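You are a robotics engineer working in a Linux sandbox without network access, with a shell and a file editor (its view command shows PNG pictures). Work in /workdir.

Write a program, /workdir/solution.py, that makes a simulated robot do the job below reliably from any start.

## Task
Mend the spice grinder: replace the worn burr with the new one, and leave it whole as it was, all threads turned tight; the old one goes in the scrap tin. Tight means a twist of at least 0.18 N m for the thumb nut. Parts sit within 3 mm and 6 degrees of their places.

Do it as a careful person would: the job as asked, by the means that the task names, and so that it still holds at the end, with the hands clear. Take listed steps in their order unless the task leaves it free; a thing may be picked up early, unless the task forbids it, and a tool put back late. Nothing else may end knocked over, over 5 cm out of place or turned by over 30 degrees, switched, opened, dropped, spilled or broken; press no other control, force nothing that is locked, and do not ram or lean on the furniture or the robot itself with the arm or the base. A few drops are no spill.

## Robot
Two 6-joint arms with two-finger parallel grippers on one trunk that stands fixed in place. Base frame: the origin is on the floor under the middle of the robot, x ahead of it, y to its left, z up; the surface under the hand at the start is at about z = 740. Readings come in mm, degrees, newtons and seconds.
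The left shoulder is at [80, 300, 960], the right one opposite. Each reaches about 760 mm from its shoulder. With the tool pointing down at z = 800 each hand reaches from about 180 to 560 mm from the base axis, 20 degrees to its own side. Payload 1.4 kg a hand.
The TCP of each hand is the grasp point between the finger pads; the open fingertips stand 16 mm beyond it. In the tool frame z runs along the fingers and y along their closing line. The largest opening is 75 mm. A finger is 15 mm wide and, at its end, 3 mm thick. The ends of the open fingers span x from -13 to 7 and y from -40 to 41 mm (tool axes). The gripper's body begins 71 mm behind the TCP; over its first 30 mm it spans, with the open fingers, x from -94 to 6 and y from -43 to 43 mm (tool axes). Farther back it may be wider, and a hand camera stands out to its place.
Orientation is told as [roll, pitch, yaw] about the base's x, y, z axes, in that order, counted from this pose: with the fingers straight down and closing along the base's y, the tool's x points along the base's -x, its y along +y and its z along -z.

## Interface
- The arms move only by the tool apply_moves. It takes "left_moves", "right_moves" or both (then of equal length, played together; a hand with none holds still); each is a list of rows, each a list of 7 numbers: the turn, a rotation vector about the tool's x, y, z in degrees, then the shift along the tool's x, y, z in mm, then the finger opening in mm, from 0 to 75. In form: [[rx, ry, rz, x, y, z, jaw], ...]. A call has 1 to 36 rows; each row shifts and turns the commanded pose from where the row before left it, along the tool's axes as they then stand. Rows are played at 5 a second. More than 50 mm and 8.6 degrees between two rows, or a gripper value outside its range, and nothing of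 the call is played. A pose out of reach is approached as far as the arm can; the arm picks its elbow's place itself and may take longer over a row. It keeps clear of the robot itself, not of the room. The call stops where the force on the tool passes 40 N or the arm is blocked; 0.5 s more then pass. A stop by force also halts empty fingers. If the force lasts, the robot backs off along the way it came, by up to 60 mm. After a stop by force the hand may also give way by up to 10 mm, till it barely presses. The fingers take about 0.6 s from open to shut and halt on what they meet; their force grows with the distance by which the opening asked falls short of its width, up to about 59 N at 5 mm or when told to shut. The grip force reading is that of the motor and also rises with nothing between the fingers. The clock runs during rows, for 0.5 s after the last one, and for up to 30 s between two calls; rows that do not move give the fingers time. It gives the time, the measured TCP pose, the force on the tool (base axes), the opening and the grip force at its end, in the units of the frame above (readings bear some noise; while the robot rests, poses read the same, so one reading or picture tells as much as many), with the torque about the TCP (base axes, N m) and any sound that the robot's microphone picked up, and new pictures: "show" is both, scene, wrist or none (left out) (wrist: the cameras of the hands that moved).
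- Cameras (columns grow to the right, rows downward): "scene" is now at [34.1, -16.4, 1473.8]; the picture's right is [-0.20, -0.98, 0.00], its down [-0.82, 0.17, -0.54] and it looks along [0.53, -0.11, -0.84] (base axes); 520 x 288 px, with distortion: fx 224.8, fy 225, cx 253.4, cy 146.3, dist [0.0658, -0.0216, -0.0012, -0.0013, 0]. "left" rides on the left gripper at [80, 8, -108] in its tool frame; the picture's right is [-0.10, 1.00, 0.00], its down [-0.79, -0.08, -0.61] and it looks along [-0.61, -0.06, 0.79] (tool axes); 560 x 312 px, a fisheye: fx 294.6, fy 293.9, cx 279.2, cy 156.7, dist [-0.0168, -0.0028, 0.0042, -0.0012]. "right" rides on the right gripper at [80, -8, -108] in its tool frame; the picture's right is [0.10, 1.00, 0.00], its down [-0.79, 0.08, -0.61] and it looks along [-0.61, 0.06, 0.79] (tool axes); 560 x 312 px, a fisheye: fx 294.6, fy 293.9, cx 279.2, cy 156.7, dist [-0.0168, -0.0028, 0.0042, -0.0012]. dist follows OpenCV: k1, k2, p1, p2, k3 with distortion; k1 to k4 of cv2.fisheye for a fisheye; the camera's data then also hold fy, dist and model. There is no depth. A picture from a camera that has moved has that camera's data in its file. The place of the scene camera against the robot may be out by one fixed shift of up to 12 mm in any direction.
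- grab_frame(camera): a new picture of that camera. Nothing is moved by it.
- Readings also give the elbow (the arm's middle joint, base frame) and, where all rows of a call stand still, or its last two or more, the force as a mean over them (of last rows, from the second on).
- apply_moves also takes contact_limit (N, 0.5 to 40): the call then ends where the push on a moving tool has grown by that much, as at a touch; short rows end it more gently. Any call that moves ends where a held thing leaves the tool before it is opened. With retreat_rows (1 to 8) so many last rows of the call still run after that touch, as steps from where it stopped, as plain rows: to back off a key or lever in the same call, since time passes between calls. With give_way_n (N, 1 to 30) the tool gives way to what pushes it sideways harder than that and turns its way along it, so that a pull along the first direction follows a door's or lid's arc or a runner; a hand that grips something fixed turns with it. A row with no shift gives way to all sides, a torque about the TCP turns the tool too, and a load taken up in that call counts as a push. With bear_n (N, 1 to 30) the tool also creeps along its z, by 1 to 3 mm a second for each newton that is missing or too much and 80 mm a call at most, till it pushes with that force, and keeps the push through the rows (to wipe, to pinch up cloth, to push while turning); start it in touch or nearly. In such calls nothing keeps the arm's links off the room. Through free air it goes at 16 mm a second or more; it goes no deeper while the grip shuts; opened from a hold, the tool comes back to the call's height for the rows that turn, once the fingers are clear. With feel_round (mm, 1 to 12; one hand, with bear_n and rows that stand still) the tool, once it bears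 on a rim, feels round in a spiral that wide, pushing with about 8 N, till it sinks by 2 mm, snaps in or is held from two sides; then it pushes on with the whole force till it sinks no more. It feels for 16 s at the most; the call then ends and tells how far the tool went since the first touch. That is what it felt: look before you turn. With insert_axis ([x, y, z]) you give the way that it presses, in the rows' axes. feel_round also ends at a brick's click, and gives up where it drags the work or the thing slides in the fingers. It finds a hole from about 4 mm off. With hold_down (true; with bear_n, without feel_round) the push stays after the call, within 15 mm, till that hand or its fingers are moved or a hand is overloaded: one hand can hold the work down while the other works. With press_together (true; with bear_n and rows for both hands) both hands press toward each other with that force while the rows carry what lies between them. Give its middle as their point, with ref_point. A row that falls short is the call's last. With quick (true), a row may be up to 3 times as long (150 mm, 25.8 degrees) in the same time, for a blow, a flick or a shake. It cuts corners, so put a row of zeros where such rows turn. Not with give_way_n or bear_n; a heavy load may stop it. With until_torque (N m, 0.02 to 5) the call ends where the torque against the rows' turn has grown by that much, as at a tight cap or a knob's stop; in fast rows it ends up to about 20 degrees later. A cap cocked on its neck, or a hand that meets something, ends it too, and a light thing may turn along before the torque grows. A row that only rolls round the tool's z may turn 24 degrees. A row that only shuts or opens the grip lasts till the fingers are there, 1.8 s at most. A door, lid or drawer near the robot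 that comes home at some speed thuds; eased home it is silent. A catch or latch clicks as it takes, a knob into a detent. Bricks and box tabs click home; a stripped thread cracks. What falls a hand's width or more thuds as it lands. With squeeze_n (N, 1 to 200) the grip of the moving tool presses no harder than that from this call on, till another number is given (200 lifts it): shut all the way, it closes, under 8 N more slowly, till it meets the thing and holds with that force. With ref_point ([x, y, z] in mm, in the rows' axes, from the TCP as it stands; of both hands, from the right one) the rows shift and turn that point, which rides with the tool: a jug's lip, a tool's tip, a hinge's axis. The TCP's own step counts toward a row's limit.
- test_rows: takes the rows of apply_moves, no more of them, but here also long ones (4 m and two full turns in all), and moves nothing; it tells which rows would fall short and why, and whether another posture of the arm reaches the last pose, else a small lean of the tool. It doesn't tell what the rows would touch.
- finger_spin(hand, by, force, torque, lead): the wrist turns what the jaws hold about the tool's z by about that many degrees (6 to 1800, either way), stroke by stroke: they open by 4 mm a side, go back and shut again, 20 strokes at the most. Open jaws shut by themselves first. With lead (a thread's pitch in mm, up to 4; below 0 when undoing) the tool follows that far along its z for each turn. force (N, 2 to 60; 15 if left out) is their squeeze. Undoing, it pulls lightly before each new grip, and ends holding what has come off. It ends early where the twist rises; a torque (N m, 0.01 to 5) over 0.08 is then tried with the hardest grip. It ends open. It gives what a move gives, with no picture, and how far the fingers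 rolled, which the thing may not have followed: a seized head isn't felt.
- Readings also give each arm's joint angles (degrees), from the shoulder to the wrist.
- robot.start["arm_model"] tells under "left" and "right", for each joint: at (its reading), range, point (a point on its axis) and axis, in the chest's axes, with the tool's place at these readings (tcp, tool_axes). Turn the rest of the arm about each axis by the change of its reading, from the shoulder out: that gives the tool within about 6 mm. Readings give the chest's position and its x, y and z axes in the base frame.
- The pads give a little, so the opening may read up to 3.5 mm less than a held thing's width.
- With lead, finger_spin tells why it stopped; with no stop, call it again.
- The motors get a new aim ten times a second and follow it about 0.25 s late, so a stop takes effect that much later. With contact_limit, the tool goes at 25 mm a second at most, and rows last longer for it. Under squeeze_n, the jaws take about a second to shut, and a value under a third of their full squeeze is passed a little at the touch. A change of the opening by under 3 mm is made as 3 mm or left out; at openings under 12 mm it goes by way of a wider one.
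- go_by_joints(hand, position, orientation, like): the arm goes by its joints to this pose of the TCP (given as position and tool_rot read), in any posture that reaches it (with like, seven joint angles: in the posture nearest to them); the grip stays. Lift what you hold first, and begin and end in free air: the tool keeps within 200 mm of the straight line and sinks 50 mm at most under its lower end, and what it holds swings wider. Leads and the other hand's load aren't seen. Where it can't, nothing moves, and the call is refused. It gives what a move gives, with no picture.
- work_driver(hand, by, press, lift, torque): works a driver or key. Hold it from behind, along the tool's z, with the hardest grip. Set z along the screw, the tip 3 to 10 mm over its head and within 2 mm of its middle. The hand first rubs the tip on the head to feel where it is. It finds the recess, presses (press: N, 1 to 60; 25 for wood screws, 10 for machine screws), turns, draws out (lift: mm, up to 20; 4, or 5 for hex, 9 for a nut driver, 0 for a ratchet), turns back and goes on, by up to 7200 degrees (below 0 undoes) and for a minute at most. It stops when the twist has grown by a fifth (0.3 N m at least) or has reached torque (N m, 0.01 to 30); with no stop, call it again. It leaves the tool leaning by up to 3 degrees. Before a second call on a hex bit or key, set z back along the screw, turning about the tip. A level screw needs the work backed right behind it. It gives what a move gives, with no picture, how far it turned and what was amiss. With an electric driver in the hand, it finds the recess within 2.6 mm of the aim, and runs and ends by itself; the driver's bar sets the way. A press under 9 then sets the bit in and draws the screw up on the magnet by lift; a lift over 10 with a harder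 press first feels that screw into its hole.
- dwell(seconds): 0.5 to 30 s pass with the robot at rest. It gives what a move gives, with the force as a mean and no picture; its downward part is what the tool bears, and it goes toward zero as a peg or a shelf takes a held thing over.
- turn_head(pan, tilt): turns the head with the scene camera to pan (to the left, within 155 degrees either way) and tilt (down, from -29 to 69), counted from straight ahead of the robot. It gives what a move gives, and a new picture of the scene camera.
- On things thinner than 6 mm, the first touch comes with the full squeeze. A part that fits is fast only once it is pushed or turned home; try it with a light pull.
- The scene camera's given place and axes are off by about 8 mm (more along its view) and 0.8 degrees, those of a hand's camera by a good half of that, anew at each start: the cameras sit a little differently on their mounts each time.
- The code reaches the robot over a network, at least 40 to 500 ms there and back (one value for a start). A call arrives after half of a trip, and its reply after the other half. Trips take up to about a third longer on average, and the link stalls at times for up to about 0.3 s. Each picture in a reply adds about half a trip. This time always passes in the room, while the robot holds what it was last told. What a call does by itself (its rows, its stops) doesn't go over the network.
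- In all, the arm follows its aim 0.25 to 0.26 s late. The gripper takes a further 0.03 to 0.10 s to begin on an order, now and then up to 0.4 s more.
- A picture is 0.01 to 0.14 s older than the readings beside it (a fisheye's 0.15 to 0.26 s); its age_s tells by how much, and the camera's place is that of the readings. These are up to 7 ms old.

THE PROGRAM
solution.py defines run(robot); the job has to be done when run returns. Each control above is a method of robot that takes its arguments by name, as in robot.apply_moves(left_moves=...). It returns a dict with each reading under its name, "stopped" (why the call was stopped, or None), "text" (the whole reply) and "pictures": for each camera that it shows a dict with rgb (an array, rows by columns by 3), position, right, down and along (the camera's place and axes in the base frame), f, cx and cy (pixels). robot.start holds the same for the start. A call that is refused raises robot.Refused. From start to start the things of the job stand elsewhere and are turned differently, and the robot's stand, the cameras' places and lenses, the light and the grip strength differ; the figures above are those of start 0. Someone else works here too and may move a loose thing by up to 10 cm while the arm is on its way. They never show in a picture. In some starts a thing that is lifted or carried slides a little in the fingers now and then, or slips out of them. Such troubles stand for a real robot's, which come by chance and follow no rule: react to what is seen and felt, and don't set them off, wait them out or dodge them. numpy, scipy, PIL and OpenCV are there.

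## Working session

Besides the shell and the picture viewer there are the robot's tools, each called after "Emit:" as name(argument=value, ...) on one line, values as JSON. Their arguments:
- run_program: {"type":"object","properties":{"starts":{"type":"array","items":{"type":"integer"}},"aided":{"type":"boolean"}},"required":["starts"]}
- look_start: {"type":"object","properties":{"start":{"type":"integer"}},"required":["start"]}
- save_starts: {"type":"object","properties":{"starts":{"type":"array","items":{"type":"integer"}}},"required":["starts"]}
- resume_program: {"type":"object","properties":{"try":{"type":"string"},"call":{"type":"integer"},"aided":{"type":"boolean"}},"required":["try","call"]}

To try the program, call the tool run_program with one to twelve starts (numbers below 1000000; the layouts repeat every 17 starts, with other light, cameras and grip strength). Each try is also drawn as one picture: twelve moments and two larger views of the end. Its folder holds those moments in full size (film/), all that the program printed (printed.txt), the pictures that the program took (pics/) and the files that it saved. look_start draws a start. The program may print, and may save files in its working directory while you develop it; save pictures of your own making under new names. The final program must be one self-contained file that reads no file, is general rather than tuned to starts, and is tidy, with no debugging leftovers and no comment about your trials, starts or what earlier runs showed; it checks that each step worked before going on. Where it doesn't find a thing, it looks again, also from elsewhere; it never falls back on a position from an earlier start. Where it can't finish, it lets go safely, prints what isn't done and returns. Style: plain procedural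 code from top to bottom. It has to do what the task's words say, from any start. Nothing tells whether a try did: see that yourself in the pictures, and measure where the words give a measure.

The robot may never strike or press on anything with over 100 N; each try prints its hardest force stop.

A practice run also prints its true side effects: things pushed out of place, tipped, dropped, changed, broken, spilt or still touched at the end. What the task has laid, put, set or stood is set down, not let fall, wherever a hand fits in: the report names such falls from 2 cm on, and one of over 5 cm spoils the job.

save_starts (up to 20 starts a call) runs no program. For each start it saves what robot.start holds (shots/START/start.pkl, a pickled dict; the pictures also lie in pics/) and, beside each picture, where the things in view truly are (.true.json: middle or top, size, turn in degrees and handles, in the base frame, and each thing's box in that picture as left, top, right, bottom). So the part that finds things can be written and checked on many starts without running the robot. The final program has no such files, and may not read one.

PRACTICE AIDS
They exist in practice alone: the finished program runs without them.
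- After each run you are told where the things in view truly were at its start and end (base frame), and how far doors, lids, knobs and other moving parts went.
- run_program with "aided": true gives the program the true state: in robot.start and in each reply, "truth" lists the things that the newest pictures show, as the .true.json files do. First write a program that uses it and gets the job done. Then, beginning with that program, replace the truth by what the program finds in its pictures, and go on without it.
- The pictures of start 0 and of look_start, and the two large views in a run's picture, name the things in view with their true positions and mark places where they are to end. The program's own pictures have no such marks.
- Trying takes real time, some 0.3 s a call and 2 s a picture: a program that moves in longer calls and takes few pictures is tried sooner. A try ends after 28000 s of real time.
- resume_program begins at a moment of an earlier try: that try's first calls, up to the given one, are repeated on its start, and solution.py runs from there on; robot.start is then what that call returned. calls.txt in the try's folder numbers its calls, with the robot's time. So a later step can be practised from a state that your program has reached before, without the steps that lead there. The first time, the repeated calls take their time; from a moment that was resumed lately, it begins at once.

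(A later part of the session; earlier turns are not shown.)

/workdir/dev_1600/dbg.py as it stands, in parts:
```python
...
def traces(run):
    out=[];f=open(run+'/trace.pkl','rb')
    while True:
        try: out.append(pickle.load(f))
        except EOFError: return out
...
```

Emit:
run_program(starts=[76,77,78,79,80,81,82,83,84,85,86,87], aided=true)

```text
start 76: the program ran to its end; ended at 2226 s after 892 calls; force stops 0; side effects: none; picture: runs/021_start76/film.png
truly, at the start (base frame, mm): spice grinder base middle [477.0, -206.0, 828.0], turned -125.0 degrees; new burr middle [600.0, -541.0, 762.0], turned 40.0 degrees; grinding ring middle [483.0, -210.0, 827.0], turned -125.0 degrees; brass hopper middle [483.0, -210.0, 855.0], turned -125.0 degrees; grinder crank middle [463.0, -238.0, 910.0], turned -125.0 degrees; thumb nut middle [483.0, -210.0, 914.0], turned -125.0 degrees; scrap tin top [636.0, 61.0, 744.0], turned -97.0 degrees; spares board middle [550.0, -510.0, 745.0], turned -90.0 degrees; scrap tin middle [636.0, 61.0, 754.0], turned -97.0 degrees
truly, at the end (base frame, mm): spice grinder base middle [477.0, -206.0, 828.0], turned -125.0 degrees; new burr middle [482.0, -210.0, 824.0], turned 77.0 degrees; grinding ring middle [482.0, -210.0, 827.0], turned -126.0 degrees; brass hopper middle [408.0, 64.0, 777.0], turned -96.0 degrees; grinder crank middle [496.0, -46.0, 758.0], turned -55.0 degrees; thumb nut middle [479.0, -110.0, 749.0], turned 125.0 degrees; worn burr middle [645.0, 64.0, 756.0], turned -103.0 degrees; scrap tin top [636.0, 61.0, 744.0], turned -97.0 degrees
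hopper: the hopper is not where it was
hopper: the hopper does not come up
nut: the arm was stopped (mischief)
hopper: a place is out of the arm's reach
hopper: a place is out of the arm's reach
hopper: a place is out of the arm's reach
hopper: a place is out of the arm's reach
hopper: a place is out of the arm's reach
hopper: a place is out of the arm's reach
hopper: a place is out of the arm's reach
nut: the nut could not be got out of the hopper
hopper: the arm was stopped (None)
hopper: the arm was stopped (None)
hopper: the arm was stopped (None)
hopper: the arm was stopped (None)
hopper: the arm was stopped (None)
hopper: the arm was stopped (None)
hopper: the arm was stopped (None)
nut: the nut could not be got out of the hopper
hopper: the arm was stopped (None)
hopper: the arm was stopped (None)
hopper: the arm was stopped (None)
hopper: the arm was stopped (None)
hopper: the arm was stopped (None)
hopper: the arm was stopped (None)
hopper: the arm was stopped (None)
nut: the nut could not be got out of the hopper
hopper: a place is out of the arm's reach
hopper: a place is out of the arm's reach
hopper: a place is out of the arm's reach
hopper: a place is out of the arm's reach
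hopper: a place is out of the arm's reach
hopper: a place is out of the arm's reach
hopper: a place is out of the arm's reach
nut: the nut could not be got out of the hopper
hopper: a place is out of the arm's reach
hopper: a place is out of the arm's reach
hopper: a place is out of the arm's reach
hopper: a place is out of the arm's reach
hopper: a place is out of the arm's reach
hopper: a place is out of the arm's reach
hopper: a place is out of the arm's reach
nut: the nut could not be got out of the hopper
hopper: a place is out of the arm's reach
hopper: a place is out of the arm's reach
hopper: a place is out of the arm's reach
hopper: a place is out of the arm's reach
hopper: a place is out of the arm's reach
hopper: a place is out of the arm's reach
hopper: a place is out of the arm's reach
nut: the nut could not be got out of the hopper
Not done: turn the nut tight; set the crank straight

start 77: the program ran to its end; ended at 1617 s after 556 calls; force stops 0; side effects: sm nut on the floor; picture: runs/021_start77/film.png
truly, at the start (base frame, mm): spice grinder base middle [478.0, -159.0, 828.0], turned -73.0 degrees; new burr middle [424.0, -426.0, 762.0], turned 46.0 degrees; grinding ring middle [484.0, -157.0, 827.0], turned -73.0 degrees; brass hopper middle [484.0, -157.0, 855.0], turned -73.0 degrees; grinder crank middle [494.0, -190.0, 910.0], turned -73.0 degrees; thumb nut middle [484.0, -157.0, 914.0], turned -73.0 degrees; scrap tin top [531.0, 204.0, 744.0], turned -83.0 degrees; spares board middle [471.0, -379.0, 745.0], turned -82.0 degrees; scrap tin middle [531.0, 204.0, 754.0], turned -83.0 degrees
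truly, at the end (base frame, mm): spice grinder base middle [478.0, -159.0, 828.0], turned -73.0 degrees; new burr middle [424.0, -426.0, 762.0], turned 46.0 degrees; grinding ring middle [483.0, -158.0, 827.0], turned -73.0 degrees; brass hopper middle [337.0, -60.0, 777.0], turned -61.0 degrees; grinder crank middle [421.0, -4.0, 758.0], turned -48.0 degrees; worn burr middle [484.0, -158.0, 824.0], turned -73.0 degrees; scrap tin top [531.0, 204.0, 744.0], turned -83.0 degrees; spares board middle [471.0, -379.0, 745.0], turned -82.0 degrees; scrap tin middle [531.0, 204.0, 754.0], turned -83.0 degrees
nut: the arm was stopped (mischief)
hopper: the nut stays in the hopper
hopper: the nut stays in the hopper
hopper: the nut stays in the hopper
hopper: the hopper is not where it was
hopper: not to be found: nut
hopper: not to be found: nut
hopper: not to be found: nut
Not done: take off the hopper; take off the ring; put the worn burr in the tin; fit the new burr; fit the ring; fit the hopper; fit the crank; turn the nut tight; set the crank straight

start 78: the program ran to its end; ended at 1556 s after 870 calls; force stops 0; side effects: none; picture: runs/021_start78/film.png
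truly, at the start (base frame, mm): spice grinder base middle [434.0, -206.0, 828.0], turned -142.0 degrees; new burr middle [550.0, -437.0, 762.0], turned 15.0 degrees; grinding ring middle [438.0, -210.0, 827.0], turned -142.0 degrees; brass hopper middle [438.0, -210.0, 855.0], turned -142.0 degrees; grinder crank middle [411.0, -232.0, 910.0], turned -142.0 degrees; thumb nut middle [438.0, -210.0, 914.0], turned -142.0 degrees; worn burr middle [438.0, -210.0, 824.0], turned -142.0 degrees; scrap tin top [576.0, 85.0, 744.0], turned -97.0 degrees; spares board middle [506.0, -463.0, 745.0], turned -89.0 degrees; scrap tin middle [576.0, 85.0, 754.0], turned -97.0 degrees; spice grinder leaflet middle [791.0, -68.0, 873.0], turned -102.0 degrees
truly, at the end (base frame, mm): spice grinder base middle [434.0, -206.0, 828.0], turned -142.0 degrees; new burr middle [438.0, -211.0, 824.0], turned 44.0 degrees; grinding ring middle [438.0, -211.0, 827.0], turned -142.0 degrees; brass hopper middle [438.0, -210.0, 855.0], turned -144.0 degrees; grinder crank middle [411.0, -231.0, 910.0], turned -143.0 degrees; thumb nut middle [438.0, -211.0, 914.0], turned 165.0 degrees; worn burr middle [582.0, 91.0, 756.0], turned -115.0 degrees; scrap tin top [576.0, 85.0, 744.0], turned -97.0 degrees; spares board middle [506.0, -463.0, 745.0], turned -89.0 degrees
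nut: the arm was stopped (mischief)
nut: the arm was stopped (mischief)
nut: the nut does not go down the shaft
The grinder is mended.

start 79: the program ran to its end; ended at 465 s after 201 calls; force stops 0; side effects: none; picture: runs/021_start79/film.png
truly, at the start (base frame, mm): spice grinder base middle [450.0, -164.0, 828.0], turned -66.0 degrees; new burr middle [494.0, -405.0, 762.0], turned 71.0 degrees; grinding ring middle [456.0, -162.0, 827.0], turned -66.0 degrees; brass hopper middle [456.0, -162.0, 855.0], turned -66.0 degrees; grinder crank middle [470.0, -193.0, 910.0], turned -66.0 degrees; thumb nut middle [456.0, -162.0, 914.0], turned -66.0 degrees; scrap tin top [532.0, 154.0, 744.0], turned -89.0 degrees; spares board middle [450.0, -410.0, 745.0], turned -90.0 degrees; scrap tin middle [532.0, 154.0, 754.0], turned -89.0 degrees; spice grinder leaflet middle [746.0, -96.0, 873.0], turned -80.0 degrees
truly, at the end (base frame, mm): 
nut: the arm was stopped (mischief)
nut: the arm was stopped (None)
nut: the arm was stopped (None)
nut: the arm was stopped (None)
nut: the arm was stopped (None)
nut: the arm was stopped (None)
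nut: the arm was stopped (None)
Not done: unscrew the nut; take off the crank; take off the hopper; take off the ring; put the worn burr in the tin; fit the new burr; fit the ring; fit the hopper; fit the crank; turn the nut tight; set the crank straight

start 80: the program ran to its end; ended at 1546 s after 672 calls; force stops 0; side effects: none; picture: runs/021_start80/film.png
truly, at the start (base frame, mm): spice grinder base middle [381.0, -228.0, 828.0], turned -85.0 degrees; new burr middle [478.0, -521.0, 758.0], turned -25.0 degrees; grinding ring middle [387.0, -228.0, 827.0], turned -85.0 degrees; brass hopper middle [387.0, -228.0, 855.0], turned -85.0 degrees; grinder crank middle [390.0, -262.0, 910.0], turned -85.0 degrees; thumb nut middle [387.0, -228.0, 914.0], turned -85.0 degrees; scrap tin top [574.0, 145.0, 744.0], turned -79.0 degrees; scrap tin middle [574.0, 145.0, 754.0], turned -79.0 degrees; spares board middle [458.0, -461.0, 745.0], turned -87.0 degrees
truly, at the end (base frame, mm): spice grinder base middle [381.0, -228.0, 828.0], turned -86.0 degrees; new burr middle [386.0, -227.0, 824.0], turned 69.0 degrees; grinding ring middle [387.0, -227.0, 827.0], turned -87.0 degrees; brass hopper middle [387.0, -227.0, 855.0], turned -86.0 degrees; grinder crank middle [388.0, -262.0, 910.0], turned -88.0 degrees; thumb nut middle [387.0, -228.0, 914.0], turned -161.0 degrees; worn burr middle [591.0, 166.0, 756.0], turned -56.0 degrees; scrap tin top [574.0, 145.0, 744.0], turned -79.0 degrees; spares board middle [458.0, -461.0, 745.0], turned -87.0 degrees; spice grinder leaflet middle [694.0, -185.0, 873.0], turned -100.0 degrees
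hopper: the arm was stopped (mischief)
crank: the crank is not where it was
The grinder is mended.

start 81: the program ran to its end; ended at 638 s after 283 calls; force stops 0; side effects: sm crank is still touched; picture: runs/021_start81/film.png
truly, at the start (base frame, mm): spice grinder base middle [488.0, -109.0, 828.0], turned -121.0 degrees; new burr middle [514.0, -342.0, 762.0], turned 115.0 degrees; grinding ring middle [493.0, -112.0, 827.0], turned -121.0 degrees; brass hopper middle [493.0, -112.0, 855.0], turned -121.0 degrees; grinder crank middle [476.0, -142.0, 910.0], turned -121.0 degrees; thumb nut middle [493.0, -112.0, 914.0], turned -121.0 degrees; scrap tin top [549.0, 186.0, 744.0], turned -92.0 degrees; spares board middle [473.0, -375.0, 745.0], turned -58.0 degrees; scrap tin middle [549.0, 186.0, 754.0], turned -92.0 degrees; spice grinder leaflet middle [730.0, -20.0, 873.0], turned -93.0 degrees
truly, at the end (base frame, mm): spice grinder base middle [488.0, -109.0, 828.0], turned -121.0 degrees; new burr middle [514.0, -342.0, 762.0], turned 115.0 degrees; grinding ring middle [493.0, -112.0, 827.0], turned -121.0 degrees; brass hopper middle [493.0, -112.0, 855.0], turned -121.0 degrees; grinder crank middle [325.0, -61.0, 809.0], turned 151.0 degrees; thumb nut middle [362.0, 109.0, 749.0], turned -94.0 degrees; scrap tin top [549.0, 186.0, 744.0], turned -92.0 degrees; spares board middle [473.0, -375.0, 745.0], turned -58.0 degrees; scrap tin middle [549.0, 186.0, 754.0], turned -92.0 degrees; spice grinder leaflet middle [730.0, -20.0, 873.0], turned -93.0 degrees
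crank: the arm was stopped (mischief)
crank: the arm was stopped (None)
crank: the arm was stopped (None)
crank: the arm was stopped (None)
crank: the arm was stopped (None)
crank: the arm was stopped (None)
crank: the arm was stopped (None)
hand: the arm was stopped (None)
hand: the arm was stopped (None)
hand: the arm was stopped (None)
hand: the arm was stopped (None)
hand: the arm was stopped (None)
hand: the arm was stopped (None)
hand: the arm was stopped (None)
Not done: take off the crank; take off the hopper; take off the ring; put the worn burr in the tin; fit the new burr; fit the ring; fit the hopper; fit the crank; turn the nut tight; set the crank straight

start 82: the program ran to its end; ended at 1154 s after 665 calls; force stops 0; side effects: none; picture: runs/021_start82/film.png
truly, at the start (base frame, mm): spice grinder base middle [494.0, -136.0, 828.0], turned -121.0 degrees; new burr middle [559.0, -442.0, 762.0], turned 9.0 degrees; grinding ring middle [499.0, -139.0, 827.0], turned -121.0 degrees; brass hopper middle [499.0, -139.0, 855.0], turned -121.0 degrees; grinder crank middle [482.0, -168.0, 910.0], turned -121.0 degrees; thumb nut middle [499.0, -139.0, 914.0], turned -121.0 degrees; worn burr middle [499.0, -139.0, 824.0], turned -121.0 degrees; scrap tin top [629.0, 153.0, 744.0], turned -106.0 degrees; spares board middle [575.0, -412.0, 745.0], turned -97.0 degrees; scrap tin middle [629.0, 153.0, 754.0], turned -106.0 degrees
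truly, at the end (base frame, mm): spice grinder base middle [494.0, -136.0, 828.0], turned -121.0 degrees; new burr middle [499.0, -139.0, 824.0], turned 41.0 degrees; grinding ring middle [499.0, -138.0, 827.0], turned -122.0 degrees; brass hopper middle [499.0, -139.0, 855.0], turned -121.0 degrees; grinder crank middle [481.0, -168.0, 910.0], turned -122.0 degrees; thumb nut middle [499.0, -139.0, 914.0], turned -150.0 degrees; worn burr middle [632.0, 153.0, 756.0], turned -106.0 degrees; scrap tin top [629.0, 153.0, 744.0], turned -106.0 degrees; spares board middle [575.0, -412.0, 745.0], turned -97.0 degrees
The grinder is mended.

start 83: the program ran to its end; ended at 1202 s after 652 calls; force stops 0; side effects: none; picture: runs/021_start83/film.png
truly, at the start (base frame, mm): spice grinder base middle [522.0, -272.0, 828.0], turned -91.0 degrees; new burr middle [506.0, -516.0, 762.0], turned 64.0 degrees; grinding ring middle [528.0, -272.0, 827.0], turned -91.0 degrees; brass hopper middle [528.0, -272.0, 855.0], turned -91.0 degrees; grinder crank middle [527.0, -307.0, 910.0], turned -91.0 degrees; thumb nut middle [528.0, -272.0, 914.0], turned -91.0 degrees; scrap tin top [588.0, 76.0, 744.0], turned -106.0 degrees; scrap tin middle [588.0, 76.0, 754.0], turned -106.0 degrees; spares board middle [533.0, -476.0, 745.0], turned -90.0 degrees
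truly, at the end (base frame, mm): spice grinder base middle [522.0, -272.0, 828.0], turned -91.0 degrees; new burr middle [529.0, -272.0, 824.0], turned 93.0 degrees; grinding ring middle [529.0, -272.0, 827.0], turned -91.0 degrees; brass hopper middle [528.0, -273.0, 855.0], turned -91.0 degrees; grinder crank middle [527.0, -307.0, 910.0], turned -92.0 degrees; thumb nut middle [528.0, -272.0, 914.0], turned -151.0 degrees; worn burr middle [595.0, 79.0, 756.0], turned -64.0 degrees; scrap tin top [588.0, 76.0, 744.0], turned -106.0 degrees; spares board middle [533.0, -476.0, 745.0], turned -90.0 degrees
The grinder is mended.

start 84: the program ran to its end; ended at 1308 s after 630 calls; force stops 0; side effects: none; picture: runs/021_start84/film.png
truly, at the start (base frame, mm): spice grinder base middle [479.0, -189.0, 828.0], turned -127.0 degrees; new burr middle [583.0, -660.0, 762.0], turned 162.0 degrees; grinding ring middle [484.0, -193.0, 827.0], turned -127.0 degrees; brass hopper middle [484.0, -193.0, 855.0], turned -127.0 degrees; grinder crank middle [463.0, -220.0, 910.0], turned -127.0 degrees; thumb nut middle [484.0, -193.0, 914.0], turned -127.0 degrees; scrap tin top [670.0, 12.0, 744.0], turned -89.0 degrees; scrap tin middle [670.0, 12.0, 754.0], turned -89.0 degrees; spares board middle [574.0, -627.0, 745.0], turned -81.0 degrees
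truly, at the end (base frame, mm): spice grinder base middle [479.0, -189.0, 828.0], turned -127.0 degrees; new burr middle [484.0, -193.0, 824.0], turned -84.0 degrees; grinding ring middle [484.0, -193.0, 827.0], turned -132.0 degrees; brass hopper middle [483.0, -193.0, 855.0], turned -131.0 degrees; grinder crank middle [462.0, -220.0, 910.0], turned -128.0 degrees; thumb nut middle [484.0, -193.0, 914.0], turned -164.0 degrees; worn burr middle [679.0, 13.0, 756.0], turned -113.0 degrees; scrap tin top [670.0, 12.0, 744.0], turned -89.0 degrees
The grinder is mended.

start 85: the program ran to its end; ended at 1198 s after 586 calls; force stops 0; side effects: none; picture: runs/021_start85/film.png
truly, at the start (base frame, mm): spice grinder base middle [418.0, -255.0, 828.0], turned -116.0 degrees; new burr middle [411.0, -535.0, 762.0], turned -35.0 degrees; grinding ring middle [424.0, -258.0, 827.0], turned -116.0 degrees; brass hopper middle [424.0, -258.0, 855.0], turned -116.0 degrees; grinder crank middle [408.0, -289.0, 910.0], turned -116.0 degrees; thumb nut middle [424.0, -258.0, 914.0], turned -116.0 degrees; worn burr middle [424.0, -258.0, 824.0], turned -116.0 degrees; scrap tin top [545.0, 88.0, 744.0], turned -108.0 degrees; spares board middle [454.0, -485.0, 745.0], turned -86.0 degrees; scrap tin middle [545.0, 88.0, 754.0], turned -108.0 degrees; spice grinder leaflet middle [708.0, -267.0, 873.0], turned -91.0 degrees
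truly, at the end (base frame, mm): spice grinder base middle [418.0, -255.0, 828.0], turned -116.0 degrees; new burr middle [423.0, -259.0, 824.0], turned 6.0 degrees; grinding ring middle [424.0, -259.0, 827.0], turned -117.0 degrees; brass hopper middle [424.0, -259.0, 855.0], turned -116.0 degrees; grinder crank middle [408.0, -288.0, 910.0], turned -118.0 degrees; thumb nut middle [424.0, -258.0, 914.0], turned -154.0 degrees; worn burr middle [555.0, 91.0, 756.0], turned -85.0 degrees; scrap tin top [545.0, 88.0, 744.0], turned -108.0 degrees; spares board middle [454.0, -485.0, 745.0], turned -86.0 degrees; spice grinder leaflet middle [708.0, -267.0, 873.0], turned -91.0 degrees
The grinder is mended.

start 86: the program ran to its end; ended at 1223 s after 702 calls; force stops 0; side effects: none; picture: runs/021_start86/film.png
truly, at the start (base frame, mm): spice grinder base middle [470.0, -157.0, 828.0], turned -82.0 degrees; new burr middle [415.0, -471.0, 758.0], turned 100.0 degrees; grinding ring middle [476.0, -156.0, 827.0], turned -82.0 degrees; brass hopper middle [476.0, -156.0, 855.0], turned -82.0 degrees; grinder crank middle [481.0, -190.0, 910.0], turned -82.0 degrees; thumb nut middle [476.0, -156.0, 914.0], turned -82.0 degrees; worn burr middle [476.0, -156.0, 824.0], turned -82.0 degrees; scrap tin top [585.0, 188.0, 744.0], turned -88.0 degrees; spares board middle [450.0, -410.0, 745.0], turned -90.0 degrees; scrap tin middle [585.0, 188.0, 754.0], turned -88.0 degrees; spice grinder leaflet middle [670.0, -147.0, 873.0], turned -86.0 degrees
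truly, at the end (base frame, mm): spice grinder base middle [470.0, -157.0, 828.0], turned -82.0 degrees; new burr middle [476.0, -156.0, 824.0], turned -148.0 degrees; grinding ring middle [477.0, -156.0, 827.0], turned -81.0 degrees; brass hopper middle [476.0, -156.0, 855.0], turned -81.0 degrees; grinder crank middle [482.0, -189.0, 910.0], turned -80.0 degrees; thumb nut middle [476.0, -156.0, 914.0], turned -30.0 degrees; worn burr middle [577.0, 182.0, 756.0], turned -51.0 degrees; scrap tin top [578.0, 185.0, 744.0], turned -87.0 degrees; spares board middle [450.0, -410.0, 745.0], turned -90.0 degrees; spice grinder leaflet middle [670.0, -147.0, 873.0], turned -86.0 degrees
crank: the crank does not go down the shaft
The grinder is mended.

start 87: the program ran to its end; ended at 1519 s after 796 calls; force stops 0; side effects: none; picture: runs/021_start87/film.png
truly, at the start (base frame, mm): spice grinder base middle [537.0, -260.0, 828.0], turned -121.0 degrees; new burr middle [534.0, -492.0, 762.0], turned 124.0 degrees; grinding ring middle [542.0, -263.0, 827.0], turned -121.0 degrees; brass hopper middle [542.0, -263.0, 855.0], turned -121.0 degrees; grinder crank middle [524.0, -292.0, 910.0], turned -121.0 degrees; thumb nut middle [542.0, -263.0, 914.0], turned -121.0 degrees; scrap tin top [569.0, 90.0, 744.0], turned -85.0 degrees; scrap tin middle [569.0, 90.0, 754.0], turned -85.0 degrees; spares board middle [521.0, -528.0, 745.0], turned -55.0 degrees
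truly, at the end (base frame, mm): spice grinder base middle [537.0, -260.0, 828.0], turned -121.0 degrees; new burr middle [542.0, -263.0, 824.0], turned 150.0 degrees; grinding ring middle [542.0, -262.0, 827.0], turned -119.0 degrees; brass hopper middle [542.0, -262.0, 855.0], turned -122.0 degrees; grinder crank middle [524.0, -292.0, 910.0], turned -123.0 degrees; thumb nut middle [542.0, -263.0, 914.0], turned 12.0 degrees; worn burr middle [575.0, 93.0, 756.0], turned -94.0 degrees; scrap tin top [569.0, 90.0, 744.0], turned -85.0 degrees; spares board middle [521.0, -528.0, 745.0], turned -55.0 degrees
nut: the arm was stopped (stopped in row 8 (right hand): the held thing left the tool; the commanded pose is now the measured one)
nut: the nut lies out of reach
hopper: the arm was stopped (stopped in row 5 (right hand): the held thing left the tool; the commanded pose is now the measured one)
The grinder is mended.
```

```bash
cd /workdir; cp -r dev dev_1600; cd runs; for s in 79 81; do echo "#### $s"; grep -v "    try " 021_start$s/log.txt | grep -A40 MISCH | cut -c1-200 | head -48; done; python3 - <<'E'
import sys;sys.path.insert(0,'/workdir/dev')
from job import *
for s in (79,81,76):
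    k=0
    for x in dbg.traces('/workdir/runs/021_start%d'%s):
        if 'out of reach' in x['text']:
            k+=1
            if k<3: print(s,x['t'],x['q'],x['qc'],len(x['rows']),[l for l in x['text'].split('\n') if not l.startswith(('right_','left','t:','chest','head'))])
E
```

```text
#### 79
MISCHIEF ('nut', '01') [352.75  83.59 889.43] part tilt 16.37568709466139 1
395.1 dropped w 0.2 0.1 F [-1.14, -1.57, 0.95] T [0.02, -0.01, -0.02]  
TROUBLE 395.1 ('the arm was stopped (mischief)',)
  travel 20 932 0 [ 297.47 -100.74  980.  ] 1 7 1
  travel 20 980 0 [ 359.44 -219.77  980.  ] 1 7 1
  travel 20 978 0 [ 365.29 -353.83  980.  ] 1 7 1
  travel 20 978 0 [ 322.89 -464.27  980.  ] 1 6 1
  recognise nut 0.72 [273.17 130.62 752.96] [-0.01  1.    0.  ] -269
  travel 20 922 0 [209.14 110.54 882.98] 1 26 3
  travel 20 842 0 [284.01  95.51 822.98] 1 13 2
  travel 20 822 0 [253.39  98.66 822.98] 1 7 1
  recognise nut 0.75 [276.7  151.72 741.53] [ 0.02 -0.03  1.  ] -2
  way up [[-0.6499999761581421, -0.6800000071525574, -1.059999942779541], [1.1200000047683716, 1.2000000476837158, 1.4299999475479126]]
  choose nut cost 144 pitch -32 side 95 [0 0 8] 22 16 lean 146
  travel 20 807 0 [270.64 153.82 787.37] 1 12 2
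STOPPED None .0, 61.0, 57.4, 110.1, -54.1] | right_elbow: [128.0, -63.0, 1096.1] | right hand out of reach, approached as far as the arm can: row 17 (row 17: the arm would meet the robot's body; short
TROUBLE 439.5 ('the arm was stopped (None)',)
  choose nut cost 144 pitch -32 side 95 [0 0 8] 22 16 lean 146
  travel 20 807 0 [270.64 153.82 787.37] 1 4 2
STOPPED None 0.0, 53.9, 65.7, 112.0, -57.8] | right_elbow: [123.0, -62.9, 1097.9] | right hand out of reach, approached as far as the arm can: row 2 (row 2: the arm would meet the robot's body; short 
TROUBLE 443.5 ('the arm was stopped (None)',)
  choose nut cost 144 pitch -32 side 95 [0 0 8] 22 16 lean 146
  travel 20 807 0 [270.64 153.82 787.37] 1 4 2
STOPPED None  0.0, 46.9, 71.3, 115.4, -65.9] | right_elbow: [122.2, -54.0, 1083.2] | right hand out of reach, approached as far as the arm can: row 3 (row 3: the arm would meet the robot's body; short
TROUBLE 447.7 ('the arm was stopped (None)',)
  choose nut cost 144 pitch -32 side 95 [0 0 8] 22 16 lean 146
  travel 20 807 0 [270.64 153.82 787.37] 1 3 2
STOPPED None .0, 37.2, 78.8, 117.1, -69.2] | right_elbow: [120.0, -46.1, 1067.2] | right hand out of reach, approached as far as the arm can: row 2 (row 2: the arm would meet the robot's body; short b
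TROUBLE 451.7 ('the arm was stopped (None)',)
  choose nut cost 144 pitch -32 side 95 [0 0 8] 22 16 lean 146
  travel 20 807 0 [270.64 153.82 787.37] 1 4 2
STOPPED None .0, 47.6, 72.4, 120.8, -73.3] | right_elbow: [112.0, -54.0, 1088.0] | right hand out of reach, approached as far as the arm can: row 3 (row 3: the arm would meet the robot's body; short b
TROUBLE 456.3 ('the arm was stopped (None)',)
  choose nut cost 144 pitch -32 side 95 [0 0 8] 22 16 lean 146
  travel 20 807 0 [270.64 153.82 787.37] 1 3 2
STOPPED None 0.0, 39.2, 79.8, 121.2, -75.7] | right_elbow: [111.8, -45.0, 1071.1] | right hand out of reach, approached as far as the arm can: row 2 (row 2: the arm would meet the robot's body; short 
TROUBLE 460.4 ('the arm was stopped (None)',)
  travel 20 878 0 [ 189.54  -29.41 1010.  ] 1 16 1
#### 81
MISCHIEF ('crank', '02') [343.22  51.63 839.57] part tilt 31.582870410376096 0
467.1 dropped w 0.0 23.3 F [-0.05, -0.02, 1.46] T [-0.05, 0.01, -0.02]  base [488, -109, 828] y-121 t0 | crank [325, 65, 749] y-39 t163
TROUBLE 467.1 ('the arm was stopped (mischief)',)
  travel 20 883 0 [ 297.47 -100.74 1010.  ] 1 8 1
  travel 20 1008 0 [ 359.44 -219.77 1010.  ] 1 7 1
  travel 20 1010 0 [ 365.29 -353.83 1010.  ] 2 7 1
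  travel 20 1008 0 [ 322.89 -464.27 1010.  ] 1 6 1
  recognise crank 0.78 [291.78  89.92 752.86] [ 0.24 -0.19 -0.95] -220
  travel 20 885 0 [251.1   50.04 885.88] 1 25 1
  travel 20 825 0 [322.59  23.19 825.88] 1 13 1
  travel 20 825 0 [292.87  31.22 825.88] 1 7 1
  recognise crank 0.8 [292.01  91.9  760.8 ] [ 0.19 -0.16 -0.97] -218
  choose crank cost 161 pitch -32 side -97 [0 0 4] 22 16 lean 134
  travel 20 813 0 [298.04  87.16 793.73] 1 12 2
  part crank 61 0.79 [-1.41 -0.51  0.41 -0.16 -0.15 -0.72]
  part crank 62 0.8 [ 0.04  0.18  0.87 -0.26 -0.28 -0.04]
  settle 4 [ 0.03 -0.09 -0.46]
  part crank 63 0.75 [-0.05 -0.2  -0.37 -0.35 -0.23 -0.14]
544.6 gripped w 21.6 34.3 F [-1.23, -0.71, 2.14] T [-0.16, -0.13, -0.01]  base [488, -109, 828] y-121 t0 | crank [325, 65, 749] y-39 t163
  lift [-1.31 -0.45 -3.96 -0.44  0.53  0.08]
  lift [ 0.75 -1.96 -0.7   0.16 -0.11 -0.22]
  grip 64 0.81 [ 0.02 -0.1   0.14  0.08 -0.21  0.04] w 21.6
  parking [334.79 -99.77 778.1 ] cost 56 tilt 129 side 108 margin 45
  travel 20 881 0 [334.79 -99.77 803.1 ] 5 24 5
STOPPED None  152.1, -48.1, 136.5, -80.2] | right_elbow: [131.9, -159.0, 1184.8] | right hand out of reach, approached as far as the arm can: row 5 (row 5: the arm would meet the robot's body; short b
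TROUBLE 560.8 ('the arm was stopped (None)',)
  parking [334.79 -99.77 778.1 ] cost 56 tilt 129 side 108 margin 45
  travel 20 803 0 [334.79 -99.77 803.1 ] 1 5 1
STOPPED None , 151.4, -50.2, 137.8, -80.1] | right_elbow: [133.0, -155.0, 1182.0] | right hand out of reach, approached as far as the arm can: row 4 (row 4: the arm would meet the robot's body; short 
TROUBLE 567.5 ('the arm was stopped (None)',)
  parking [334.79 -99.77 778.1 ] cost 56 tilt 129 side 108 margin 45
  travel 20 803 0 [334.79 -99.77 803.1 ] 1 5 1
STOPPED None , 151.6, -50.2, 138.8, -79.3] | right_elbow: [131.9, -157.1, 1183.9] | right hand out of reach, approached as far as the arm can: row 4 (row 4: the arm would meet the robot's body; short 
TROUBLE 574.3 ('the arm was stopped (None)',)
  parking [334.79 -99.77 778.1 ] cost 56 tilt 129 side 108 margin 45
  travel 20 803 0 [334.79 -99.77 803.1 ] 1 5 1
STOPPED None , 152.3, -51.1, 137.7, -79.4] | right_elbow: [132.9, -155.8, 1183.0] | right hand out of reach, approached as far as the arm can: row 4 (row 4: the arm would meet the robot's body; short 
TROUBLE 581.0 ('the arm was stopped (None)',)
  parking [334.79 -99.77 778.1 ] cost 56 tilt 129 side 108 margin 45
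  travel 20 803 0 [334.79 -99.77 803.1 ] 1 5 1
STOPPED None  150.8, -50.9, 137.6, -80.0] | right_elbow: [133.9, -153.0, 1181.0] | right hand out of reach, approached as far as the arm can: row 5 (row 5: the arm would meet the robot's body; short b
79 439.5 [ 73.99  58.93  61.04  57.38 110.02 -54.19] [ 79.49  74.69  45.31  68.22 122.05 -81.62] 30 ["right hand out of reach, approached as far as the arm can: row 17 (row 17: the arm would meet the robot's body; short by 3.0 mm and 5.0 degrees)", "right joints allow a turn about the tool's z of: [180.0, 0.0]"]
79 443.5 [ 75.03  58.52  53.88  65.67 111.99 -57.87] [ 79.49  74.69  45.31  68.22 122.05 -81.62] 14 ["right hand out of reach, approached as far as the arm can: row 2 (row 2: the arm would meet the robot's body; short by 18.0 mm and 6.0 degrees)", "right joints allow a turn about the tool's z of: [180.0, 0.0]"]
81 560.8 [ 62.97  31.38 152.13 -48.05 136.48 -80.14] [ 63.49  38.1  150.97 -54.81 138.17 -80.38] 10 ["right hand out of reach, approached as far as the arm can: row 5 (row 5: the arm would meet the robot's body; short by 18.0 mm and 0.0 degrees)", "right joints allow a turn about the tool's z of: [210.0, 0.0]"]
81 567.5 [ 63.18  32.62 151.39 -50.13 137.86 -80.  ] [ 62.86  38.1  150.97 -54.81 138.17 -79.06] 10 ["right hand out of reach, approached as far as the arm can: row 4 (row 4: the arm would meet the robot's body; short by 7.0 mm and 0.0 degrees)", "right joints allow a turn about the tool's z of: [210.0, 0.0]"]
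76 1282.1 [  27.1    54.7    54.06   86.19   63.13 -109.94] [  24.93   54.23   57.89   84.48   62.39 -112.34] 36 ['right hand out of reach, approached as far as the arm can: row 20 (row 20: joint 4 at its end (1 is at the shoulder); short by 7.0 mm and 1.0 degrees)', "right joints allow a turn about the tool's z of: [0.0, 0.0]"]
76 1305.7 [  26.92   53.76   55.78   85.92   62.72 -109.88] [  26.07   56.66   53.07   86.56   63.44 -110.85] 36 ['right hand out of reach, approached as far as the arm can: row 21 (row 21: joint 4 at its end (1 is at the shoulder); short by 8.0 mm and 1.0 degrees)', "right joints allow a turn about the tool's z of: [0.0, 0.0]"]
```

```bash
cd /workdir; ls dev; wc -l dev/{vis,arm,parts,find,way,see,hand,job}.py
```

```text
__pycache__
arm.py
ba.py
build.py
c1.py
c2.py
c3.py
c4.py
c5.py
c6.py
c7.py
c8.py
cr.py
crop.py
dbg.py
dry.py
dry2.py
dry3.py
dry4.py
e1.py
e2.py
e3.py
e4.py
e_tmp.py
ed.py
f1.py
f2.py
fin.py
find.py
fing.pkl
fing0.py
fing1.py
fing2.py
fing3.py
fing_b.pkl
g1.pkl
g1.py
g2.pkl
g2.py
g3.py
g4.py
g5.py
h1.py
h2.py
h3.py
h4.py
h5.py
h6.py
hand.py
head.txt
job.py
k1.py
k2.py
k3.py
k4.py
k5.py
lib0.py
lib1.py
m1.py
mdl.py
mos.py
n1.py
n2.py
n3.py
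n4.py
n5.py
old
ov.py
p1.py
p2.py
p3.py
parts.py
r1.py
see.py
t1.py
t2.py
u1.py
use.sh
vis.py
way.py
x1.py
x2.py
x3.py
x4.py
x5.py
x6.py
x7.py
x8.py
  289 dev/vis.py
  172 dev/arm.py
  109 dev/parts.py
  134 dev/find.py
  135 dev/way.py
  319 dev/see.py
  303 dev/hand.py
  418 dev/job.py
 1879 total
```

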